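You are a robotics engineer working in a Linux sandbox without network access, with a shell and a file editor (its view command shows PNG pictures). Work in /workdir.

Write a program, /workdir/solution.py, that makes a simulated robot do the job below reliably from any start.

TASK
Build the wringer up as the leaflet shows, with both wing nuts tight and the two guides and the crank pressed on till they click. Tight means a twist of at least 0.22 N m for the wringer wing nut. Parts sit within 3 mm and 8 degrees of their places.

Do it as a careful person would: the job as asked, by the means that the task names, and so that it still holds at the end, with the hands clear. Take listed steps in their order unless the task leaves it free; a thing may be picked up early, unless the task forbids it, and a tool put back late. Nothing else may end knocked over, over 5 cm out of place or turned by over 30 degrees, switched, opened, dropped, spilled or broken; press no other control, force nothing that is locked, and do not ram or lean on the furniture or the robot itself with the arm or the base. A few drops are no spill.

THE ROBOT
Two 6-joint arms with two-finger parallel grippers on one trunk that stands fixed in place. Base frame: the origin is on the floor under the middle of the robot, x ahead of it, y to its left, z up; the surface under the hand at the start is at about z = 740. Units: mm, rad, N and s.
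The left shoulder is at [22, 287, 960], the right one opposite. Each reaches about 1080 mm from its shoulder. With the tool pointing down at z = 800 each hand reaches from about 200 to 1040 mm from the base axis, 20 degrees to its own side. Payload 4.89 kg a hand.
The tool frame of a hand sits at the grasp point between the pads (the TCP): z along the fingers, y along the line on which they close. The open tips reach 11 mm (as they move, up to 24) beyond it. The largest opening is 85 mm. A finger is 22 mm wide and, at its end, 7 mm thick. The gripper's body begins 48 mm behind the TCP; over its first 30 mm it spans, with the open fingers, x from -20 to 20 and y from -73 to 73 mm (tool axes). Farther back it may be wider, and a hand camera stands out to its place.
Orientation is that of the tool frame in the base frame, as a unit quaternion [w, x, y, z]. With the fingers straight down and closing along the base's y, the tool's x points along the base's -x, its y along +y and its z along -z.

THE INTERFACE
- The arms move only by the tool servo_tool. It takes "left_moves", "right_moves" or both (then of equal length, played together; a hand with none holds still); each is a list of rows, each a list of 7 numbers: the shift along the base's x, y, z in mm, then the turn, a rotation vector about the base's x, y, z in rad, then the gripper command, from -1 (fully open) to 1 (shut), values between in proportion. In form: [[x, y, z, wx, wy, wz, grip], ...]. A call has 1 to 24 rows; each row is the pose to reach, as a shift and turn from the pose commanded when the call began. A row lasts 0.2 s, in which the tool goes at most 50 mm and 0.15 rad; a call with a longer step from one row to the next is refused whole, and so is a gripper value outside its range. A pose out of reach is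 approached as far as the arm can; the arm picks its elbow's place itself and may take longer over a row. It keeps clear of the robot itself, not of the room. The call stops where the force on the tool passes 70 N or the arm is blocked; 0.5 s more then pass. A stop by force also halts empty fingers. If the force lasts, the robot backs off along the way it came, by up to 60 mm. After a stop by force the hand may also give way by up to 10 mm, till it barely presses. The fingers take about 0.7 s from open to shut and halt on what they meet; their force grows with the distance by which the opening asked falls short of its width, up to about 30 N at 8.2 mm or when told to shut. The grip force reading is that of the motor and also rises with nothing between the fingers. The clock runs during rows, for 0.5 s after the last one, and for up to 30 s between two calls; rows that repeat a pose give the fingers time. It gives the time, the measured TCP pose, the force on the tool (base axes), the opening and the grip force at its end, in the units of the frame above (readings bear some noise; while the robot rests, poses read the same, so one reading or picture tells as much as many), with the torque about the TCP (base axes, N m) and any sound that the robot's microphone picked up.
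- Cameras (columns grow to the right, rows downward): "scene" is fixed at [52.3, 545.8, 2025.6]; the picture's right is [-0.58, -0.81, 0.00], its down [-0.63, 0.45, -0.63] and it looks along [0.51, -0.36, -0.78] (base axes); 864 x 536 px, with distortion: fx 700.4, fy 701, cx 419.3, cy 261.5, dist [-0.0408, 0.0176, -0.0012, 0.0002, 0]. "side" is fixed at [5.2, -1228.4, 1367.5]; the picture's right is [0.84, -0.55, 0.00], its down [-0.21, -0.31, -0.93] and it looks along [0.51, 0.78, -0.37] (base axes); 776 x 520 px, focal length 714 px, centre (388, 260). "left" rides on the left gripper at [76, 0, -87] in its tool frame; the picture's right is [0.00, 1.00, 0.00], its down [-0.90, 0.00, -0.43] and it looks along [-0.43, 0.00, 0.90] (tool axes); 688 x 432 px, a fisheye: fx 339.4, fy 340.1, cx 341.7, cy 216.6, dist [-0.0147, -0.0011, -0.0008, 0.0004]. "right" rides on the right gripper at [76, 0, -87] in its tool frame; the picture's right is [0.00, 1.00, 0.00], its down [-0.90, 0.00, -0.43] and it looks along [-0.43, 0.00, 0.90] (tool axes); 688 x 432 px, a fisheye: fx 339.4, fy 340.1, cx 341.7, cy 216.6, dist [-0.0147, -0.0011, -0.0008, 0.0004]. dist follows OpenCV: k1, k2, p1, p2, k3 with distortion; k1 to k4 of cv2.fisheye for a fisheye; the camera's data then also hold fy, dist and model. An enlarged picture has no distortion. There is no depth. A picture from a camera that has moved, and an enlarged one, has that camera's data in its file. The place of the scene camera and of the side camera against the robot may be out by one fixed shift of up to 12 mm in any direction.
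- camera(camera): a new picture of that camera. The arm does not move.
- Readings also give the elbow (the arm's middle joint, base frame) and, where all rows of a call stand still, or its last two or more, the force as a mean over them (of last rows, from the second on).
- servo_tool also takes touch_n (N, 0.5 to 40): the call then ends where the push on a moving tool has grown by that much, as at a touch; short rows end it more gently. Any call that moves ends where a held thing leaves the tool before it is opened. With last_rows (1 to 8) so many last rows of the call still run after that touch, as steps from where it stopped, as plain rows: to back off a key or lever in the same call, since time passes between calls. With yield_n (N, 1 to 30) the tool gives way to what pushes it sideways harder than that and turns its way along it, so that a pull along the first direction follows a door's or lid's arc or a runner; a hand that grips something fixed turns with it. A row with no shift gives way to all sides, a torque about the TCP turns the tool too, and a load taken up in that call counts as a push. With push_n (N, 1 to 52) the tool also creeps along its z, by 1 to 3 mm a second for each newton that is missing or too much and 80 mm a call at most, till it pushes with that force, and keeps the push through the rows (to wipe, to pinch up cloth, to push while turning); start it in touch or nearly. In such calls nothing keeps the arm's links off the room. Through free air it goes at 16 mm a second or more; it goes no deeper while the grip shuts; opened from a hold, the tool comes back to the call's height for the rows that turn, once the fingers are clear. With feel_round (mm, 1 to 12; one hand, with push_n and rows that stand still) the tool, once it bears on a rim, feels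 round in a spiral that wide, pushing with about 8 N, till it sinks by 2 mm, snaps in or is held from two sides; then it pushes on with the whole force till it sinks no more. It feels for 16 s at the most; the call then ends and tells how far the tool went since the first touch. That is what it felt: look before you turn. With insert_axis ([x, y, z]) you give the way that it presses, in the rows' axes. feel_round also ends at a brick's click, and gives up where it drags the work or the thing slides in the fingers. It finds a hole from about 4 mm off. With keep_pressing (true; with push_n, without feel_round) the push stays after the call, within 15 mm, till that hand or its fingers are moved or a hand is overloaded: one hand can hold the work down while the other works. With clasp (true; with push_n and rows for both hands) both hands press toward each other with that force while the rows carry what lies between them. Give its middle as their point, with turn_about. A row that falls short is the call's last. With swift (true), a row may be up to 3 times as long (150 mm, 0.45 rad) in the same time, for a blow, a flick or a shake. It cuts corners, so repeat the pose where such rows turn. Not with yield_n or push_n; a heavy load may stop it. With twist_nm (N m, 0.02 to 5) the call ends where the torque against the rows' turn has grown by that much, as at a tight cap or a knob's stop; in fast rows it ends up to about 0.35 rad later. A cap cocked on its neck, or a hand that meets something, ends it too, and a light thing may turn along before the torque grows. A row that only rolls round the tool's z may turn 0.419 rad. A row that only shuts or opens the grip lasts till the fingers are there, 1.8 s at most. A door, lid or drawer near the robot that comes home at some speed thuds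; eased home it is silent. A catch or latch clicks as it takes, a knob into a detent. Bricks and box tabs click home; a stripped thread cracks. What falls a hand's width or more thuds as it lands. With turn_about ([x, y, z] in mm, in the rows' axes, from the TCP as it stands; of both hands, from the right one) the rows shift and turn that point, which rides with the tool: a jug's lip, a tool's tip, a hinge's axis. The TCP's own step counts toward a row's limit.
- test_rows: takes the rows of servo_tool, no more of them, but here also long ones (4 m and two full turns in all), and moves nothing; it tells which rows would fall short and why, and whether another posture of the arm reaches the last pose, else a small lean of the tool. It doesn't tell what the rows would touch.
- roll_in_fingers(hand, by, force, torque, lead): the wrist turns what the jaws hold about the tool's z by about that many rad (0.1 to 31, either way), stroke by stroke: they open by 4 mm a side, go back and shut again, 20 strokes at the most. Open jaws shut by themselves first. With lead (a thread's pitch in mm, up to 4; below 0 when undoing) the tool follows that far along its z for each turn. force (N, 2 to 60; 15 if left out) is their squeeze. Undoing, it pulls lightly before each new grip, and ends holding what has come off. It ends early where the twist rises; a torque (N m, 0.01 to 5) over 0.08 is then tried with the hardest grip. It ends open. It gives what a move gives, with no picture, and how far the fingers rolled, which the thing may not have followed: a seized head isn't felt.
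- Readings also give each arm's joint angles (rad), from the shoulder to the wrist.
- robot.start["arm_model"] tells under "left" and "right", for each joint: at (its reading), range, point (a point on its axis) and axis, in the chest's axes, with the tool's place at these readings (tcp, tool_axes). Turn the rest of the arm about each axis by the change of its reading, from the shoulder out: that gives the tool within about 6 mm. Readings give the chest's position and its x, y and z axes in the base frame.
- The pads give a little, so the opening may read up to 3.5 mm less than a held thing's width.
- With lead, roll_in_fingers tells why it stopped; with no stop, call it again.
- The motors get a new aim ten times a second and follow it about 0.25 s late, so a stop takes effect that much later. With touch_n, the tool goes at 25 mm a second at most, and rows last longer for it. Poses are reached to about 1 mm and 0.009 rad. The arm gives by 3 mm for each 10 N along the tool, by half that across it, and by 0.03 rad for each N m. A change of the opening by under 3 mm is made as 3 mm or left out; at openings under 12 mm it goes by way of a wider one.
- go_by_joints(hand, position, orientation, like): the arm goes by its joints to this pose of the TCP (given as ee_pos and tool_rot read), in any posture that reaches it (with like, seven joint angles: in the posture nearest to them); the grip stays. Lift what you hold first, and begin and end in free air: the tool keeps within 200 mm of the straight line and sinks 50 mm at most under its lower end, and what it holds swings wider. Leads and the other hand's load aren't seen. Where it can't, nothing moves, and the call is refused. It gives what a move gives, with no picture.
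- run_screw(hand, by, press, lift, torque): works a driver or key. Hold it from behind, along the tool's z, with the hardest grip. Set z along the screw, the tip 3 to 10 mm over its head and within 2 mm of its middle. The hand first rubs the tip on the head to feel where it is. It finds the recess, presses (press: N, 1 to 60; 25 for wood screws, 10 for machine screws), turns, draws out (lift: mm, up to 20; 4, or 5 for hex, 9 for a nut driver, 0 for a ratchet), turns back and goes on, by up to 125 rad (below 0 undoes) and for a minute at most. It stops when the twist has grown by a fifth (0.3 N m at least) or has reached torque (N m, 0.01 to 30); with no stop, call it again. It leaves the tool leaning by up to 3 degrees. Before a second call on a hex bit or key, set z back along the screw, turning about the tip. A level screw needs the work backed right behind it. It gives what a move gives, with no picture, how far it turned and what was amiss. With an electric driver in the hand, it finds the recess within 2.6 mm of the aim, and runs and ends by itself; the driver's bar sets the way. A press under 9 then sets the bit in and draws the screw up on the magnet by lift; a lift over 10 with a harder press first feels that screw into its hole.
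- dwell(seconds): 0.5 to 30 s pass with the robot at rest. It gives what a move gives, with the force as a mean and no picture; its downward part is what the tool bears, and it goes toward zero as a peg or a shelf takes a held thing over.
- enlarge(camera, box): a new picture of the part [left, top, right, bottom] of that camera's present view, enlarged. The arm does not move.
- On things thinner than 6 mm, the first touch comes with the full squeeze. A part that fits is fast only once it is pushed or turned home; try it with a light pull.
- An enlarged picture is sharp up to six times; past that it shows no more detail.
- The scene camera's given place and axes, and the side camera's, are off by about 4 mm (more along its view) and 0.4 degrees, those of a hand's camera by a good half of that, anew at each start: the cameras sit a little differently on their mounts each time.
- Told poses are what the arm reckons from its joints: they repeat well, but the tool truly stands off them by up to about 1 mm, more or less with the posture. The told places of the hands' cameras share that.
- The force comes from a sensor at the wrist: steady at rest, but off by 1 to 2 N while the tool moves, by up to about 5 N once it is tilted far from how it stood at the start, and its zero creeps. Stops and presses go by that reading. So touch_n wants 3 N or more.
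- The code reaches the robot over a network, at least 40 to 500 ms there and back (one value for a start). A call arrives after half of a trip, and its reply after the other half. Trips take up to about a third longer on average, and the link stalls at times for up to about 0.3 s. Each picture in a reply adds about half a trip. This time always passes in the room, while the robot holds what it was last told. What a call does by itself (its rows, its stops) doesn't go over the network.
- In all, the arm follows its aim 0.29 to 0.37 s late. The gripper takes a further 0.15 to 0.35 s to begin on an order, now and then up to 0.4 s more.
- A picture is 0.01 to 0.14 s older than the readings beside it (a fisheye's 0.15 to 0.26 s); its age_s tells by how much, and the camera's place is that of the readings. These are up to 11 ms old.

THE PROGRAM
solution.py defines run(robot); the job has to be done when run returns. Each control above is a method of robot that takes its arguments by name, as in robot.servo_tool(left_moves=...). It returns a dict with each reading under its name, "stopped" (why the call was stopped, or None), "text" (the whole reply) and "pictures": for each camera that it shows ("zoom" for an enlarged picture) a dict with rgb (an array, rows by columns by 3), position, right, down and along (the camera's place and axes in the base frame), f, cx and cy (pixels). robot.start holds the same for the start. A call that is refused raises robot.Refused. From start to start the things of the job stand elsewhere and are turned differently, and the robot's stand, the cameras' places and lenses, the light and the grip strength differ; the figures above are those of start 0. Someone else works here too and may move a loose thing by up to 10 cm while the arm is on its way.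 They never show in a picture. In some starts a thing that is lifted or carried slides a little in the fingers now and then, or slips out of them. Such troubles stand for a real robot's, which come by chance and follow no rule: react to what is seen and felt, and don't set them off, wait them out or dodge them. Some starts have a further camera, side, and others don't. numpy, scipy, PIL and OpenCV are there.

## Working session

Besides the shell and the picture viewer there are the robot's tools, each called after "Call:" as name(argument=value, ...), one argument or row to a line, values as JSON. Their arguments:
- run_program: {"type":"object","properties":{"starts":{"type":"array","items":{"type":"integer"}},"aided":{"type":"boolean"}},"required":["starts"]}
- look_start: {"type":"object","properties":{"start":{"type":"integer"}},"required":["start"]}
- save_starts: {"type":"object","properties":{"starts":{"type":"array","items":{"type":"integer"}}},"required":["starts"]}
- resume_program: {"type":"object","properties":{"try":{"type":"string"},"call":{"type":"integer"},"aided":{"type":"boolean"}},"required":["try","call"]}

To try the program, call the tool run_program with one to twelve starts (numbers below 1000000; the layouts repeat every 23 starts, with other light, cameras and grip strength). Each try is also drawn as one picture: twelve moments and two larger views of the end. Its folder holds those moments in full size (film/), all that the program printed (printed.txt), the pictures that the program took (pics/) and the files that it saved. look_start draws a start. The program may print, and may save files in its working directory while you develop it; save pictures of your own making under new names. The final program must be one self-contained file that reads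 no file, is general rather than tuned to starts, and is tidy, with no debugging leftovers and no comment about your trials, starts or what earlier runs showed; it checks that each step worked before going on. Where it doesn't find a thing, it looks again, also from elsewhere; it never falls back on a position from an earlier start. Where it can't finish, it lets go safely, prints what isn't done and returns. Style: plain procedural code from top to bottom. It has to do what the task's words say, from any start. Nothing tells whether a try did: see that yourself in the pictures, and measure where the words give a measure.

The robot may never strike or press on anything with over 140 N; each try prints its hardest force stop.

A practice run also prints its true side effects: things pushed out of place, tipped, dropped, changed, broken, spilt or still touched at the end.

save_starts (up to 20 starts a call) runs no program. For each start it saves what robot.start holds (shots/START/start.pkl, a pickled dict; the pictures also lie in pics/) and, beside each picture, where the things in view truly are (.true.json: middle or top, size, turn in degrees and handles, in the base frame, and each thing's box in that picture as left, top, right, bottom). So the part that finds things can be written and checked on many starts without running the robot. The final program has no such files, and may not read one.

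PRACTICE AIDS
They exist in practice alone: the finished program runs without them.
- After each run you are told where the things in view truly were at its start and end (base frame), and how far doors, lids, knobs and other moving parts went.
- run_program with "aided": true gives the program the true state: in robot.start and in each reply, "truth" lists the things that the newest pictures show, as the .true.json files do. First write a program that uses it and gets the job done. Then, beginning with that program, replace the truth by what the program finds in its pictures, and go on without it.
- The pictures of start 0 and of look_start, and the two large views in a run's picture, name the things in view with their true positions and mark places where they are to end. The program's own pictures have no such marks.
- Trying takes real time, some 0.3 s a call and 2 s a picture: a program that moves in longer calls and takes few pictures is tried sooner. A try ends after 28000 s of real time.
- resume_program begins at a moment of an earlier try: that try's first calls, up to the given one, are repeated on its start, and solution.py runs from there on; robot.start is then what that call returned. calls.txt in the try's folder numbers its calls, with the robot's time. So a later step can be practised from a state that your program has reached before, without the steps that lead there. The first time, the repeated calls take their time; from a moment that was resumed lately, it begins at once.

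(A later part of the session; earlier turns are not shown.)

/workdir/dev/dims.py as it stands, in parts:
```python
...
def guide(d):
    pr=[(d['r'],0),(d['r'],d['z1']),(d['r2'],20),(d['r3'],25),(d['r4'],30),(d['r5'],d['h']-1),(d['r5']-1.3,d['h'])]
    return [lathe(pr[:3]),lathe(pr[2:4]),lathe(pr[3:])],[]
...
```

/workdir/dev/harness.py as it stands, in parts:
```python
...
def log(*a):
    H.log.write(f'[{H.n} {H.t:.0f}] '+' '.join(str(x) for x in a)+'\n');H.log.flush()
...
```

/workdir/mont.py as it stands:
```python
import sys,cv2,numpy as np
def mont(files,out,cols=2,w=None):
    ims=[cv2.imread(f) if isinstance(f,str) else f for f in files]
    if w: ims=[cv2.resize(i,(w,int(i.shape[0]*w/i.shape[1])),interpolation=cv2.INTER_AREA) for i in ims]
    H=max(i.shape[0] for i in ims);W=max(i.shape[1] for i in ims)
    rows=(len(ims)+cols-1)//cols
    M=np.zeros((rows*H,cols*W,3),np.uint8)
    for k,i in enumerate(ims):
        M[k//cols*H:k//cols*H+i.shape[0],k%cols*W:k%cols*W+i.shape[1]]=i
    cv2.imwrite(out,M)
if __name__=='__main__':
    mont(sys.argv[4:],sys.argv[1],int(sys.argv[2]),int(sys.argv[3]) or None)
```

```bash
cd /workdir; cat > dev/lg.sh <<'E'
#!/bin/bash
# lg.sh RUN[_START] [from-pattern] [width]: compact log
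r=${1%%_*}; s=${1#*_}; [ "$s" = "$1" ] && s='*'
sed -n "/${2:-STATE}/,\$p" /workdir/runs/$(printf %03d $r)_start$s/log.txt | grep -v -e "touch_n': 5" -e STATE | sed -e 's/stopped in row \([0-9]*\) ([a-z]* hand)://' -e "s/servo {'touch_n': \([0-9.]*\)}/t\1/" -e 's/, / /g' -e 's/  */ /g' -e 's/\[ /[/g' -e 's/ \]/]/g' -e 's/array//g' -e 's/^\[\([0-9]*\) [0-9]*\]/\1/' -e "s/{'hand.*torque': [0-9.]*}//" | cut -c1-${3:-200}
E
dev/lg.sh 19_52 "= 10 wing" 150| grep -v -e "measure" -e take -e " t3" -e " frame" | awk '/twist/{n++; if(n%2) next} 1'
```

```text
284 ===== 10 wing nut
284 PICK wing nut [701. -618. 748.] right 3.2 [[29.0 -8.0 -14.0] [-48.0 -42.0 32.0] [0.0 0.0 66.0] [0.0 -0.0 12.0]]
300 load wing nut 0.78 [1. 0.93] [-1.98 -0.74 0.58 -0.06 -0.55 0.08] w 34.0 F [4.5 -1.6 -1.9] true [0.7 0.2 -1.9]
303 let go wing nut [-200.68 9.32 -1.3] tilt [-0.2 -0.1]
305 PICK wing nut [650. -139. 749.] right 0.4 [[0.0 0.0 66.0] [0.0 -0.0 12.0]]
316 load wing nut 0.84 [1. 0.98] [0. 0. 0. 0. 0. 0.] w 33.6 F [0.9 0.6 -0.8] true [1.2 -0. 0.1]
319 t4 [828.3 -31.2 989.2] F [1.9 0.1 0.7] M [-0.08 0.12 -0.03] w 33.6 TOUCH
324 let go wing nut [-23.33 116.77 221.67] tilt [0. 0.7]
325 roll_  [827.5 -31.6 985.4] F [0.4 0.7 0.7] M [-0.11 0.05 -0.01] w 50.4 fingers rolled: 16.406 | strokes: 6
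326 roll_  [826.9 -31.9 984.2] F [0.5 0.6 0.6] M [-0.09 0.09 -0.01] w 50.4 fingers rolled: 15.708 | strokes: 6
327 roll_  [827.7 -31.8 981.6] F [0.4 0.5 0.9] M [-0.09 0.08 -0.01] w 14.4 fingers rolled: 3.473 | strokes: 4 | stopped: the grip shut on nothing
331 [827.0 -31.0 965.0] -91.0
337 servo {'twist_nm': 0.08} [827.6 -30.6 983.5] F [0.6 0.3 0.2] M [-0.05 0.18 0.03] w 19.2 
340 twist 34.5 0.16 [0. -0.2 1.] 20.4 -91.0
345 ===== 11 wing nut
345 PICK wing nut [865. -563. 748.] right 3.2 [[-24.0 19.0 144.0] [-48.0 -42.0 32.0] [0.0 0.0 66.0] [0.0 -0.0 -1.0]]
360 load wing nut 0.71 [1. 0.94] [-0.94 0.85 0.06 0.02 -0.75 -0.07] w 34.0 F [4.8 -1.6 -1.3] true [0.4 -0.4 -2.2]
363 let go wing nut [-200.99 9.34 -0.41] tilt [-0.1 -0.3]
365 PICK wing nut [650. -139. 749.] right 0.1 [[0.0 0.0 66.0] [0.0 -0.0 -1.0]]
377 load wing nut 0.8 [1. 0.98] [0.72 0.78 -0.63 0.04 -0.65 -0.01] w 33.6 F [0.7 0.3 0.3] true [1.3 0.6 1.1]
380 t4 [874.6 -269.7 989.9] F [0.6 0.8 0.9] M [-0.07 0.09 -0.03] w 33.6 TOUCH
385 let go wing nut [23.1 -120.59 222.19] tilt [0.2 0.2]
386 roll_  [873.5 -269.5 988.6] F [0.8 0.2 0.6] M [-0.05 0.11 -0.01] w 50.8 fingers rolled: 16.232 | strokes: 6
387 roll_  [873.3 -269.4 986.7] F [0.5 0.7 0.5] M [-0.1 0.09 -0.01] w 50.8 fingers rolled: 15.708 | strokes: 6
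388 roll_  [874.6 -267.9 983.5] F [0.6 0.1 1.1] M [-0.09 0.15 0.16] w 14.8 fingers rolled: 3.91 | strokes: 3 | stopped: the grip shut on nothing
389 roll_  [874.6 -268.3 983.4] F [0.9 0.3 0.8] M [-0.04 0.15 -0.01] w 22.8 fingers rolled: 0.0 | strokes: 2 | stopped: the twist at the wrist rose to
391 [873.0 -269.0 965.0] -123.0
397 servo {'twist_nm': 0.08} [873.0 -269.1 984.1] F [1.1 -0.6 0.8] M [0.04 0.09 0.09] w 20.4 the torque grew by the amount asked; the commanded pose i
401 twist 17.2 0.07 [0.5 0.4 0.4] 20.0 -127.0
405 twist 14.1 0.0 [0.9 0.5 0.4] 28.8 -129.0
409 twist 11.5 0.16 [0.6 -0.1 -0.3] 20.8 -131.0
413 twist 9.8 0.48 [1. 0.3 0.1] 20.8 -132.0
416 ===== 12 feed board
416 PICK feed board [939. 177. 746.] left 5.6 [[2.0 -7.0 -71.0] [19.0 3.0 -61.0]]
433 load feed board 0.67 [1. 0.74] [0. 0. 0. 0. 0. 0.] w 42.0 F [0.3 0.8 0.2] true [-0.2 1.1 0.8]
436 t6 [786.5 -147.2 880.8] F [4.0 1.0 2.2] M [-0.14 0.08 -0.01] w 42.0 
436 standoff 18.55187430834137 [4. 1. 2.2] [-0.14 0.08 -0.01]
437 TRUE [('board' [793.0 -150.0 863.0] 90.0 18)]
438 let go feed board [-55.25 0.78 117.29] tilt [-17.9 0.]
439 TRUE [('board' [794.0 -149.0 844.0] 90.0 0)]
441 TRUE [('board' [794.0 -149.0 844.0] 90.0 0)]
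442 ===== 13 guide
442 PICK guide [935. -497. 751.] right 3.7 [[20.0 23.0 47.0] [-48.0 48.0 -33.0] [10.0 0.0 1.0] [10.0 -0.0 -2.0]]
459 load guide 0.51 [1. 0.99] [1.02 0.2 -0.33 -0.04 -0.04 -0.07] w 22.0 F [-1. -0.5 -1.1] true [1.6 1.3 -0.7]
462 let go guide [-200.62 9.66 1.67] tilt [0. 0.]
464 PICK guide [651. -141. 756.] right 0.8 [[10.0 0.0 1.0] [10.0 -0.0 -2.0]]
476 load guide 0.14 [1. 0.93] [1.46 0.58 -2.06 -0.03 -2.44 -0.] w 21.6 F [0.5 0.7 0.6] true [-0.5 0.3 1.5]
479 t4 [794.6 -65.5 886.7] F [1.1 0.1 0.6] M [-0.04 0.21 0.0] w 21.6 TOUCH
479 touch at 8.2
480 TRUE [('guide' [795.0 -64.0 873.0] -61.0 4)]
481 press [0.1 0.5 8.1] F [-3.4 -1. 1.6] M [0.06 -0.09 0.02] w 21.6 
482 press [0.1 0.5 8.1] F [-3.7 -1. 4.1] M [-0.12 0.32 -0.01] w 21.6 
483 press [0.1 0.5 8.1] F [-4.6 -1.5 5.] M [0.02 0.06 0.01] w 21.6 
484 press [0.2 0.5 8.] F [-5.2 -1.9 5.7] M [0.13 -0.28 0.04] w 21.6 
485 press [0.2 0.5 7.8] F [-4.4 -1.8 8.8] M [0.04 0.52 -0.07] w 21.6 
486 press [0.6 0.7 7.7] F [-7.7 -2.2 9.3] M [0.22 -0.61 0.08] w 21.6 
487 press [0.7 1. 7.2] F [-3.6 -1.6 9.2] M [0.38 -0.53 -0.05] w 21.6 
488 press [1.7 1. 6.8] F [-2.2 -3.4 13.8] M [0.38 -0.09 -0.04] w 21.2 
489 press [1.8 1.2 6.7] F [1.9 -0.6 12.6] M [0.3 -0.1 -0.04] w 21.2 
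490 press [2.1 1.2 6.6] F [-8.2 -3. 13.9] M [0.5 -1.03 -0.02] w 21.2 
491 press [2.8 1.3 6.2] F [2.7 0.3 15.8] M [0.24 -0.12 -0.07] w 21.2 
492 press [2.5 1.3 6.2] F [-2.5 -3.7 16.3] M [0.66 -0.6 0.] w 21.2 
493 press [2.6 1.3 6.] F [-4.2 -4.9 19.7] M [0.81 -0.81 0.03] w 21.2 
494 press [3. 1.7 5.7] F [-5.7 -2.9 22.5] M [0.65 -1. -0.02] w 21.2 
495 press [3.5 1.9 5.7] F [-1.7 -0.6 24.1] M [-0.16 -0.58 0.23] w 21.2 
496 press [3.1 2. 5.7] F [-5.2 -2.1 25.3] M [0.67 -1.03 -0.01] w 21.2 
497 press [4. 1.7 5.6] F [3.1 -2.5 25.3] M [0.69 -0.36 -0.16] w 21.2 
498 press [4. 1.6 5.8] F [-1. -7.8 28.] M [1.22 -0.74 -0.21] w 21.2 
499 press [3.7 1.4 4.9] F [-5.5 -2.8 31.7] M [0.62 -1.26 0.] w 21.2 
500 press [3.8 1.5 4.9] F [-7.7 -3.2 33.8] M [0.69 -1.22 -0.02] w 21.2 
501 press [3.9 1.6 4.8] F [-8.4 -3.7 36.] M [0.68 -1.12 0.02] w 21.2 
502 press [3.9 1.6 4.8] F [-6.3 -2.7 37.3] M [0.68 -1.19 0.] w 21.2 
503 servo {} [797.1 -65.0 882.9] F [-9.9 -5.2 37.0] M [0.83 -2.38 0.12] w 21.2 heard: snap
503 press [4.3 1.7 4.5] F [-10.5 -4.9 36.5] M [0.83 -2.38 0.12] w 21.2 
504 press [4.4 1.6 4.5] F [-2.5 -1. 40.9] M [-0.21 0.76 -0.13] w 21.2 
505 press [4.6 1.6 4.3] F [-6.4 -3.8 41.1] M [0.83 -1.41 0.08] w 21.2 
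506 TRUE [('guide' [794.0 -65.0 867.0] -52.0 0)]
507 servo {} [797.2 -65.0 884.0] F [0.8 0.3 2.0] M [0.0 0.05 -0.01] w 21.2 heard: pop
508 let go guide [-51.81 86.7 116.25] tilt [-3.7 -1.8]
509 TRUE [('guide' [794.0 -65.0 868.0] -52.0 0)]
511 TRUE [('guide' [794.0 -65.0 868.0] -52.0 0)]
513 dwell {'seconds': 3} [787.6 -68.1 931.6] F [0.7 0.6 0.1] M [-0.1 0.13 -0.05] w 30.0 
514 TRUE [('guide' [794.0 -65.0 868.0] -52.0 0)]
514 TRUE [('roller' [850.0 -164.0 835.0] -180.0 90)]
514 ===== 14 guide
514 PICK guide [699. -420. 751.] right 3.9 [[-44.0 9.0 -9.0] [48.0 1.0 1.0] [10.0 0.0 1.0] [9.0 -3.0 -20.0]]
528 load guide 0.1 [1. 0.96] [0. 0. 0. 0. 0. 0.] w 21.6 F [0.5 0.6 1.6] true [1. 0.3 1.2]
531 let go guide [-200.67 9.63 0.96] tilt [0.3 -0.1]
533 PICK guide [652. -140. 756.] right 0.8 [[10.0 0.0 1.0] [9.0 -3.0 -20.0]]
545 load guide 0.1 [1. 0.94] [2.28 -0.26 -2.12 0.01 -3.04 -0.01] w 21.6 F [0.7 0.5 0.8] true [-0.6 0.9 1.7]
548 t4 [795.4 -235.7 890.7] F [0.9 0.1 -0.3] M [-0.02 0.15 -0.02] w 21.6 TOUCH
548 touch at 12.5
549 TRUE [('guide' [796.0 -235.0 878.0] 158.0 4) ('guide' [794.0 -65.0 868.0] -52.0 0)]
551 t4 [795.6 -235.4 890.9] F [-0.2 0.3 -0.3] M [-0.03 -0.01 -0.03] w 21.6 TOUCH
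551 touch at 12.7
552 TRUE [('guide' [796.0 -235.0 878.0] 158.0 5) ('guide' [794.0 -65.0 868.0] -52.0 0)]
554 t4 [796.2 -235.4 891.1] F [0.2 -0.1 -0.3] M [-0.04 0.1 -0.05] w 21.6 TOUCH
554 touch at 12.9
555 TRUE [('guide' [797.0 -235.0 878.0] 158.0 5) ('guide' [794.0 -65.0 868.0] -52.0 0)]
557 t4 [794.8 -235.1 881.6] F [0.8 -0.1 1.5] M [-0.04 0.17 0.0] w 21.6 TOUCH
557 touch at 3.4
558 TRUE [('guide' [795.0 -235.0 869.0] 158.0 5) ('guide' [794.0 -65.0 868.0] -52.0 0)]
559 press [0.3 0.6 3.3] F [0. -0.1 2.6] M [-0.05 0.1 0.] w 21.6 
560 press [0.3 0.6 3.2] F [0.2 -0.3 4.9] M [-0.03 0.14 0.] w 21.6 
561 press [0.3 0.6 3.1] F [-0.3 -0.2 6.7] M [-0.07 0.12 0.] w 21.6 
562 press [0.4 0.4 2.8] F [-0.8 -0.2 9.8] M [-0.06 0.19 -0.02] w 21.6 
563 press [0.4 0.4 2.7] F [-1.2 -0.4 10.6] M [-0.06 0.14 -0.02] w 21.6 
564 press [0.4 0.4 2.7] F [-1.7 -0.4 12.3] M [-0.06 0.14 -0.02] w 21.6 
565 press [0.3 0.5 2.6] F [-2.4 -0.6 16.1] M [-0.07 0.18 -0.02] w 21.6 
566 press [0.3 0.5 2.6] F [-2.9 -1. 17.9] M [-0.04 0.17 -0.02] w 21.6 
567 press [0.3 0.5 2.5] F [-3.3 -1. 19.5] M [-0.08 0.17 -0.02] w 21.6 
568 press [0.2 0.6 1.8] F [-3.3 -0.9 20.8] M [-0.07 0.21 -0.02] w 21.6 
569 press [0.5 0.6 1.2] F [-3.5 -0.9 22.4] M [-0.1 0.22 -0.02] w 21.6 
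570 press [0.7 0.5 0.5] F [-3.3 -1.1 21.7] M [-0.08 0.19 -0.01] w 21.6 
571 press [1.1 0.4 -1.4] F [-3.9 -1.1 21.7] M [-0.09 0.13 0.] w 21.6 
572 press [1.1 0.6 -2.3] F [-3.4 -3.2 22.1] M [-0.1 0.21 -0.01] w 21.6 
573 press [1.1 0.6 -2.4] F [-4.3 -3.1 23.3] M [-0.11 0.18 -0.02] w 21.6 
574 press [1.1 0.6 -2.5] F [-4.6 -3.4 25.] M [-0.09 0.21 -0.02] w 21.6 
575 press [1.1 0.6 -2.5] F [-5.2 -3.4 28.9] M [-0.11 0.29 -0.02] w 21.6 
576 press [1.1 0.6 -2.5] F [-5.7 -3.8 31.] M [-0.08 0.31 0.01] w 21.6 
577 press [1.1 0.6 -2.5] F [-6.3 -3.7 32.7] M [-0.1 0.31 -0.01] w 21.6 
578 press [1.1 0.6 -2.5] F [-6.4 -4. 34.6] M [-0.06 0.38 0.] w 21.6 
579 press [1.1 0.6 -2.5] F [-6.8 -4. 36.6] M [-0.09 0.41 0.02] w 21.6 
580 press [1.1 0.6 -2.5] F [-7.5 -4.1 38.1] M [-0.09 0.39 -0.01] w 21.6 
581 press [1.1 0.6 -2.5] F [-8.7 -2. 41.9] M [-0.07 0.47 -0.04] w 21.6 
582 press [1.1 0.6 -2.6] F [-8.6 -4.6 43.9] M [-0.07 0.48 -0.01] w 21.6 
583 press [1.1 0.6 -2.6] F [-9.4 -2.3 45.7] M [-0.06 0.52 -0.04] w 21.6 
584 TRUE [('guide' [794.0 -235.0 868.0] 149.0 0) ('guide' [794.0 -65.0 868.0] -52.0 0)]
586 let go guide [-55.44 -84.52 108.4] tilt [-0.4 0.1]
587 TRUE [('guide' [794.0 -235.0 868.0] 149.0 0) ('guide' [794.0 -65.0 868.0] -52.0 0)]
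589 TRUE [('guide' [794.0 -235.0 868.0] 149.0 0) ('guide' [794.0 -65.0 868.0] -52.0 0)]
591 dwell {'seconds': 3} [788.6 -233.7 925.0] F [0.7 0.7 -0.2] M [-0.12 0.09 -0.03] w 30.4 
592 TRUE [('guide' [794.0 -235.0 868.0] 149.0 0) ('guide' [794.0 -65.0 868.0] -52.0 0)]
592 TRUE [('roller' [850.0 -164.0 835.0] -180.0 90)]
592 ===== 15 crank
592 PICK crank [856. -402. 754.] right 3.4 [[-12.0 17.0 -59.0] [-4.0 25.0 -80.0]]
606 load crank 0.54 [0.38 0.99] [0. 0. 0. 0. 0. 0.] w 24.0 F [-0.7 0.1 0.] true [1.3 -0.9 1.8]
609 t4 [850.3 -323.0 854.7] F [-3.0 -2.0 -0.3] M [0.31 -0.32 -0.04] w 24.0 TOUCH
609 touch at 17.2
610 TRUE [('crank' [882.0 -353.0 833.0] -1.0 91)]
612 t4 [851.2 -322.4 854.6] F [-1.8 -2.2 -0.1] M [0.29 -0.16 0.02] w 24.0 TOUCH
612 touch at 16.6
613 TRUE [('crank' [883.0 -352.0 833.0] -1.0 91)]
615 t4 [850.4 -323.1 855.2] F [-3.0 -1.9 -2.4] M [0.18 -0.27 0.03] w 24.0 TOUCH
615 touch at 17.4
616 TRUE [('crank' [883.0 -353.0 834.0] 0.0 91)]
618 t4 [850.0 -323.3 855.3] F [-2.3 -2.2 -1.6] M [0.25 -0.19 0.0] w 24.0 TOUCH
618 touch at 17.6
619 TRUE [('crank' [882.0 -353.0 834.0] 0.0 91)]
621 t4 [849.6 -321.8 855.0] F [-2.0 1.1 -0.8] M [-0.08 -0.2 -0.02] w 24.0 TOUCH
621 touch at 16.2
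622 TRUE [('crank' [882.0 -352.0 834.0] 0.0 90)]
624 t4 [850.0 -319.6 854.0] F [-3.0 1.3 0.9] M [-0.12 -0.33 0.07] w 24.0 TOUCH
624 touch at 14.2
625 TRUE [('crank' [882.0 -350.0 833.0] 0.0 90)]
627 t4 [850.5 -320.2 854.1] F [-3.3 1.2 0.1] M [-0.07 -0.35 0.1] w 24.0 TOUCH
627 touch at 14.9
628 TRUE [('crank' [883.0 -350.0 833.0] 0.0 90)]
630 t4 [851.6 -319.8 853.5] F [-2.4 0.6 0.0] M [-0.08 -0.22 0.02] w 24.0 TOUCH
630 touch at 14.3
631 TRUE [('crank' [884.0 -349.0 833.0] 0.0 90)]
633 t4 [851.0 -320.1 854.3] F [-4.3 0.7 -1.7] M [-0.07 -0.43 0.08] w 24.0 TOUCH
633 touch at 14.5
634 TRUE [('crank' [884.0 -350.0 833.0] 0.0 91)]
636 t4 [850.1 -320.4 854.7] F [-2.5 0.6 -0.2] M [-0.01 -0.26 0.0] w 24.0 TOUCH
636 touch at 14.8
637 TRUE [('crank' [882.0 -350.0 834.0] 0.0 91)]
639 t4 [850.0 -320.0 855.7] F [-1.3 -0.2 -1.0] M [0.0 -0.11 -0.04] w 24.0 TOUCH
639 touch at 14.4
640 TRUE [('crank' [883.0 -350.0 835.0] 0.0 91)]
642 t4 [849.2 -320.7 856.4] F [-1.0 -0.4 -0.8] M [0.01 -0.09 -0.06] w 24.0 TOUCH
642 touch at 15.2
643 TRUE [('crank' [881.0 -350.0 835.0] 0.0 91)]
645 t4 [849.0 -319.8 854.9] F [-0.2 0.0 -0.6] M [0.0 0.01 -0.02] w 24.0 TOUCH
645 touch at 14.2
646 TRUE [('crank' [881.0 -350.0 834.0] 0.0 91)]
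648 t4 [848.9 -319.1 854.2] F [-0.3 0.9 -0.1] M [-0.1 -0.01 -0.02] w 24.0 TOUCH
648 touch at 13.6
649 TRUE [('crank' [881.0 -349.0 833.0] 0.0 90)]
651 t4 [849.0 -319.0 853.8] F [0.0 0.2 0.0] M [-0.09 -0.06 0.01] w 24.0 TOUCH
651 touch at 13.5
652 TRUE [('crank' [881.0 -349.0 832.0] 0.0 90)]
654 t4 [849.3 -319.3 852.9] F [-0.8 0.1 0.3] M [-0.05 -0.07 -0.04] w 24.0 TOUCH
654 touch at 13.7
655 TRUE [('crank' [882.0 -349.0 831.0] 0.0 91)]
657 t4 [849.9 -320.2 852.6] F [-2.4 0.3 0.5] M [0.04 -0.26 -0.01] w 24.0 TOUCH
657 touch at 14.5
658 TRUE [('crank' [882.0 -350.0 831.0] 0.0 91)]
660 t4 [850.2 -320.5 853.0] F [-3.7 1.2 -1.9] M [-0.12 -0.36 0.05] w 24.0 TOUCH
660 touch at 14.9
661 TRUE [('crank' [883.0 -350.0 831.0] 0.0 91)]
663 t4 [851.1 -320.8 853.4] F [-4.4 0.8 -1.7] M [-0.12 -0.5 0.04] w 24.0 TOUCH
663 touch at 15.3
664 TRUE [('crank' [884.0 -350.0 832.0] 0.0 91)]
665 press [1.2 -1.6 14.8] F [0.3 -2.5 -2.] M [0.13 -0.75 0.13] w 24.0 
666 press [1.4 -1.8 13.8] F [0.4 -3.8 -1.5] M [0.28 -0.74 0.16] w 24.0 
667 press [1.6 -1.8 13.3] F [-1.2 -6.5 -1.] M [0.33 -0.81 0.16] w 24.0 
668 press [1.6 -1.5 13.1] F [-1.3 -8.9 -1.] M [0.29 -0.82 0.16] w 24.0 
669 press [1.5 -1.4 12.7] F [-0.9 -9. -1.1] M [0.3 -0.76 0.17] w 24.0 
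670 press [1.7 -0.6 9.6] F [0. -5.2 0.1] M [0.45 -0.79 0.1] w 24.0 
671 press [1.8 -0.6 9.] F [-1.7 -6.4 0.7] M [0.46 -0.82 0.13] w 24.0 
672 press [1.9 -0.3 7.3] F [-1.4 -5.7 0.1] M [0.47 -0.85 0.13] w 24.0 
673 press [1.3 -0.2 5.4] F [0.3 -5.1 0.4] M [0.48 -0.75 0.1] w 24.0 
674 press [1.8 -0.2 4.7] F [-0.6 -5.9 0.3] M [0.55 -0.8 0.14] w 24.0 
675 press [1.3 -0.2 3.7] F [-0.3 -5.3 0.5] M [0.55 -0.8 0.07] w 24.0 
676 press [1.6 -0.2 2.9] F [-1.7 -6.5 0.2] M [0.6 -0.95 0.11] w 24.0 
677 press [2.1 -0.2 1.3] F [-1.6 -4.8 3.3] M [0.19 -0.78 0.09] w 24.0 
678 press [1.6 0.1 0.4] F [1. -6.3 0.7] M [-0.21 -0.58 0.02] w 24.0 
679 press [1.9 -0. -0.] F [-0.5 -8.4 3.] M [-0.73 -0.69 0.09] w 24.0 
680 press [2. 0. -0.] F [-0.9 -13.3 0.4] M [0.3 -0.71 0.08] w 24.0 
681 press [2. -0.1 -0.1] F [-1.8 -14.6 2.] M [0.55 -0.98 0.09] w 24.0 
682 press [1.7 -0.1 -0.3] F [-1.1 -13.6 1.8] M [-0.71 -0.98 0.03] w 24.0 
683 press [2. -0.2 -0.5] F [-1.6 -17.1 2.4] M [-1.03 -0.86 0.05] w 24.0 
684 press [2.1 -0.3 -0.5] F [-1.9 -20.6 0.2] M [-0.29 -0.95 0.01] w 24.0 
685 press [2.1 -0.3 -0.5] F [-1.3 -22.6 0.2] M [-0.32 -0.97 0.01] w 24.0 
686 press [2. -0.3 -0.5] F [-0.2 -24.9 -0.3] M [-0.28 -0.92 0.01] w 24.0 
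687 press [2.1 -0.3 -0.6] F [-2.6 -28. -0.1] M [-0.23 -0.93 0.04] w 24.0 
688 press [2.1 -0.3 -0.6] F [-1.9 -30.2 -0.3] M [-0.21 -0.94 0.04] w 24.0 
689 press [2. -0.3 -0.6] F [-1. -32.2 -0.5] M [-0.19 -0.94 0.02] w 24.0 
690 TRUE [('crank' [884.0 -335.0 833.0] 0.0 90)]
692 let go crank [1.33 -145.75 94.67] tilt [-0.1 -57.3]
693 TRUE []
695 TRUE []
697 dwell {'seconds': 3} [850.9 -325.3 899.8] F [-1.4 -0.1 0.6] M [0.0 -0.18 -0.12] w 32.0 
698 TRUE []
698 TRUE [('roller' [850.0 -162.0 835.0] 180.0 90)]
698 PRINT real 1306
```

```bash
cd /workdir/runs/019_start52; python3 ../../mont.py ../../pics/m1.png 4 400 v0476_l.jpg v0545_l.jpg v0541_t.jpg v0606_l.jpg v0480_s.jpg v0506_s.jpg v0558_s.jpg v0584_s.jpg v0610_s.jpg v0664_s.jpg v0690_s.jpg v0693_s.jpg; grep -n "heard" log.txt | cut -c1-20,90-200; ls v05[34]*
```

```text
312:[503 1291]    se2] w 21.2 heard: snap
317:[507 1294]    se 21.2 heard: pop
v0533_m.jpg
v0536_m.jpg
v0538_m.jpg
v0541_t.jpg
v0545_l.jpg
v0546_f.jpg
v0549_s.jpg
```

View /workdir/pics/m1.png

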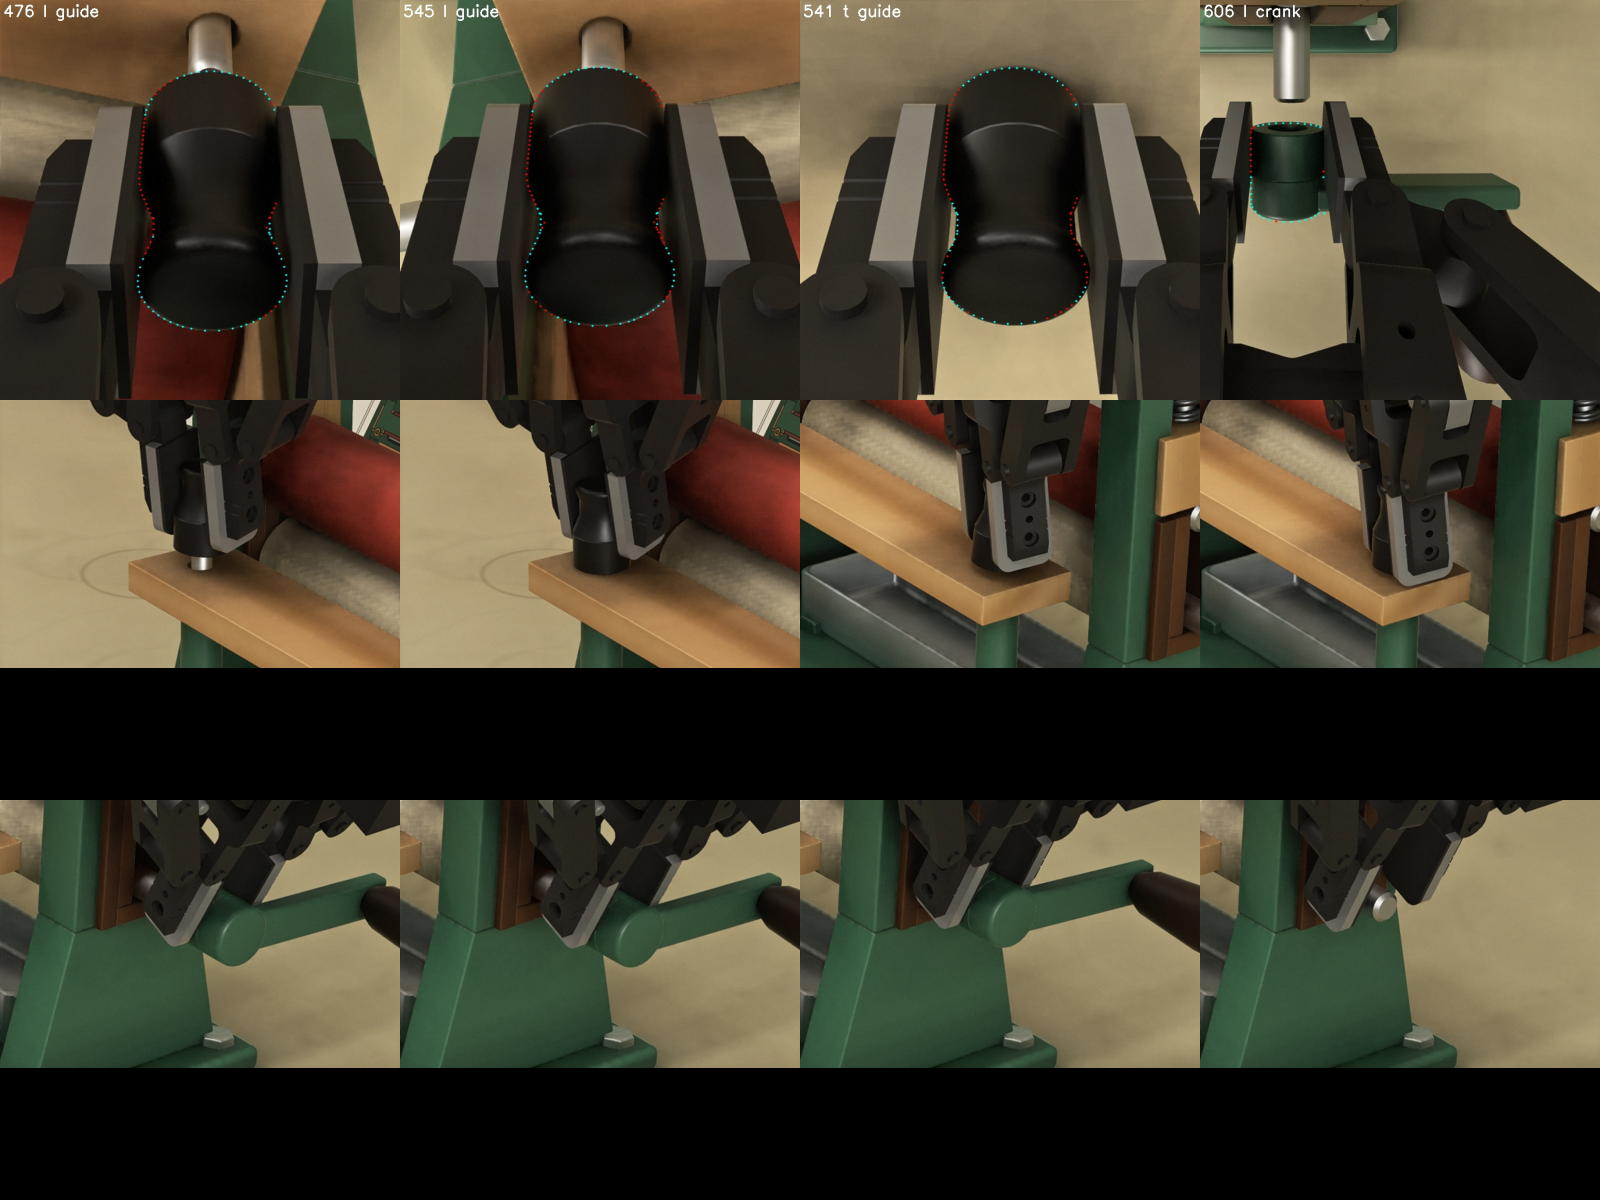

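```bash
cd /workdir
dev/lg.sh 19_18 "= 7 spring" 130| grep -v -e "measure" -e " t3" | head -32; cd runs/019_start18; ls v03* | tail -8
```

```text
247 ===== 7 spring
247 PICK spring [674. -407. 756.] right 2.8 [[0.0 -0.0 -2.0] [0.0 0.0 2.0] [0.0 0.0 5.0] [0.0 0.0 8.0]]
257 take 0.76 [0.95 -0.72 -0.17 0.03 -0. -0.05] bias [0.92 -0.44 -1.78 0.49 0.5 -0.02] w 19.2 true [0.6 -0.6 -0.5]
260 load spring 0.65 [1. 0.81] [13.51 0.27 -18.6 -0.46 -17.61 -0.08] w 18.9 F [0.5 -0.2 0.] true [-12. -6.5 17.7]
263 let go spring [-188.9 -1.99 20.63] tilt [-8.6 -4.9]
265 PICK spring [664. 49. 756.] left 0.8 [[0.0 0.0 5.0] [0.0 0.0 8.0]]
278 take 0.69 [0.11 -0.32 0.33 0.11 -0. -0.06] bias [0. 0. 0. 0. 0. 0.] w 18.9 true [0.5 -0.3 -0.5]
282 load spring 0.63 [1. 0.84] [0. 0. 0. 0. 0. 0.] w 18.9 F [0.2 0. 0.1] true [0.6 -0.3 -0.4]
283 frame 0.61 [-0.06 -0.06 0.12] [-0. 0. -0.01]
285 t6 [849.6 168.6 952.4] F [0.5 0.5 1.5] M [-0.08 0.05 0.03] w 18.9 TOUCH
286 let go spring [-0.05 118.92 169.79] tilt [0.2 0.]
287 ===== 8 spring
287 PICK spring [996. -286. 756.] right 1.2 [[14.0 1.0 6.0] [13.0 -4.0 -16.0]]
298 take 0.71 [0.25 -0.58 0.42 0.03 -0. -0.02] bias [1.13 -0.06 -1.27 0.27 -1.18 0.02] w 18.4 true [-0.2 -0.2 -0.5]
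301 load spring 0.65 [1. 0.87] [2.07 -0.03 4.15 0.3 -20.36 -0.01] w 18.4 F [0.1 0.4 0.3] true [-1.3 -0.4 -4.7]
302 frame 0.61 [-0.1 0.08 0.05] [-0. 0. 0.03]
303 servo {} [856.7 -69.7 977.2] F [-0.4 0.3 -0.1] M [-0.05 -0.04 0.0] w 18.4 right hand out of reach approached as far as the arm
304 t6 [855.8 -69.5 966.9] F [0.3 -0.2 1.2] M [0.03 0.04 0.0] w 18.0 right hand out of reach approached as far as the arm can: row
305 t6 [855.6 -69.7 967.0] F [-0.3 0.2 1.2] M [-0.01 -0.05 0.01] w 18.0 TOUCH
306 t6 [855.5 -69.8 967.0] F [-0.2 0.4 1.1] M [-0.06 -0.02 0.02] w 18.0 TOUCH
307 servo {} [855.4 -69.7 967.0] F [0.3 0.4 0.9] M [-0.05 0.03 0.02] w 18.0 right hand out of reach approached as far as the arm c
308 t6 [855.0 -70.6 967.2] F [0.1 1.0 1.0] M [-0.08 0.01 0.0] w 18.0 right hand out of reach approached as far as the arm can: row
309 t6 [855.4 -70.6 967.1] F [0.3 1.1 1.1] M [-0.13 0.05 0.02] w 18.0 right hand out of reach approached as far as the arm can: ro
310 t6 [855.5 -70.6 967.1] F [-0.1 0.8 1.8] M [-0.09 -0.03 0.0] w 18.0 right hand out of reach approached as far as the arm can: r
311 servo {} [854.1 -70.4 967.5] F [-0.6 -0.5 0.7] M [-0.03 -0.08 -0.01] w 18.0 right hand out of reach approached as far as the a
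312 t6 [854.6 -70.3 967.5] F [0.3 1.3 0.6] M [-0.16 0.05 0.01] w 18.0 right hand out of reach approached as far as the arm can: ro
313 servo {} [854.5 -70.2 967.3] F [0.2 0.8 -0.1] M [-0.1 0.05 0.02] w 18.0 right hand out of reach approached as far as the arm c
314 t6 [854.0 -70.5 967.3] F [-0.1 0.7 1.2] M [-0.07 -0.02 0.0] w 18.0 right hand out of reach approached as far as the arm can: r
315 t6 [853.9 -70.7 967.4] F [0.3 0.6 0.9] M [-0.03 0.0 -0.01] w 18.0 right hand out of reach approached as far as the arm can: ro
316 servo {} [853.9 -70.7 967.4] F [0.1 0.5 0.0] M [-0.05 0.0 0.01] w 18.0 right hand out of reach approached as far as the arm ca
317 t6 [853.8 -70.7 967.4] F [0.6 0.8 0.9] M [-0.09 0.06 0.02] w 18.0 right hand out of reach approached as far as the arm can: ro
318 servo {} [853.8 -70.7 967.4] F [0.3 0.6 0.2] M [-0.08 0.06 0.01] w 18.0 right hand out of reach approached as far as the arm c
v0301_l.jpg
v0302_f.jpg
```

```bash
cd /workdir/runs/019_start18; python3 ../../mont.py ../../pics/m1.png 4 400 v0257_t.jpg v0260_l.jpg v0298_t.jpg v0301_l.jpg; cd /workdir; for s in 52 18; do dev/lg.sh 19_$s | grep " load " | sed -e 's/ w .* true/ true/' ; done | cut -c1-110
```

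```text
103 load trough 0.78 [1. 0.98] [-0.81 -0.52 0.06 -0.04 0.02 0.11] true [0.7 0.7 -0.1]
123 load axle block 0.82 [1. 1.] [0. 0. 0. 0. 0. 0.] true [1.6 -0.1 0.1]
143 load axle block 0.87 [1. 1.] [0.71 0.62 -0.5 0.01 -0.25 -0.15] true [0.8 0.6 0.3]
163 load cream roller 0.81 [0.99 0.57] [0. 0. 0. 0. 0. 0.] true [0.7 0.5 -0.2]
182 load red roller 0.82 [0.99 0.96] [0.08 -0.31 -0.43 -0. -0.33 -0.05] true [0.8 1.2 0.2]
201 load pressure block 0.98 [1. 0.84] [0. 0. 0. 0. 0. 0.] true [1.6 0.8 0.1]
220 load pressure block 0.99 [1. 0.83] [0. 0. 0. 0. 0. 0.] true [0.4 0.2 -0.]
239 load spring 0.43 [0.99 0.91] [0. 0. 0. 0. 0. 0.] true [1.2 0.5 0.3]
257 load spring 0.63 [1. 0.92] [0. 0. 0. 0. 0. 0.] true [2. 0.4 0.]
279 load yoke 0.55 [0.98 0.89] [-0.89 0.47 -0.69 -0.14 -0.68 -0.05] true [0.8 1.1 1.3]
300 load wing nut 0.78 [1. 0.93] [-1.98 -0.74 0.58 -0.06 -0.55 0.08] true [0.7 0.2 -1.9]
316 load wing nut 0.84 [1. 0.98] [0. 0. 0. 0. 0. 0.] true [1.2 -0. 0.1]
360 load wing nut 0.71 [1. 0.94] [-0.94 0.85 0.06 0.02 -0.75 -0.07] true [0.4 -0.4 -2.2]
377 load wing nut 0.8 [1. 0.98] [0.72 0.78 -0.63 0.04 -0.65 -0.01] true [1.3 0.6 1.1]
433 load feed board 0.67 [1. 0.74] [0. 0. 0. 0. 0. 0.] true [-0.2 1.1 0.8]
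459 load guide 0.51 [1. 0.99] [1.02 0.2 -0.33 -0.04 -0.04 -0.07] true [1.6 1.3 -0.7]
476 load guide 0.14 [1. 0.93] [1.46 0.58 -2.06 -0.03 -2.44 -0.] true [-0.5 0.3 1.5]
528 load guide 0.1 [1. 0.96] [0. 0. 0. 0. 0. 0.] true [1. 0.3 1.2]
545 load guide 0.1 [1. 0.94] [2.28 -0.26 -2.12 0.01 -3.04 -0.01] true [-0.6 0.9 1.7]
606 load crank 0.54 [0.38 0.99] [0. 0. 0. 0. 0. 0.] true [1.3 -0.9 1.8]
100 load trough 0.87 [1. 0.98] [-0.47 0.66 6.46 -0.01 0.24 0.05] true [0.5 -1.2 -0.1]
138 load axle block 0.83 [1. 1.] [0. 0. 0. 0. 0. 0.] true [-0.3 -0.2 0.3]
159 load axle block 0.87 [1. 1.] [-0.02 -0.24 5.15 0.07 -0.43 -0.11] true [-0.2 -0.8 0.2]
181 load cream roller 0.78 [0.99 0.57] [0.13 -0.16 5.49 0. -0.1 0.04] true [0.4 -0.4 0.6]
202 load red roller 0.8 [0.99 0.97] [-0.98 -0.54 7.27 -0. 0.02 0.04] true [0.4 -0.7 0.]
221 load pressure block 0.95 [1. 0.81] [0. 0. 0. 0. 0. 0.] true [0.1 -0.4 0.1]
242 load pressure block 0.98 [1. 0.79] [0. 0. 0. 0. 0. 0.] true [-0.5 -0.9 -0.]
260 load spring 0.65 [1. 0.81] [13.51 0.27 -18.6 -0.46 -17.61 -0.08] true [-12. -6.5 17.7]
282 load spring 0.63 [1. 0.84] [0. 0. 0. 0. 0. 0.] true [0.6 -0.3 -0.4]
301 load spring 0.65 [1. 0.87] [2.07 -0.03 4.15 0.3 -20.36 -0.01] true [-1.3 -0.4 -4.7]
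```

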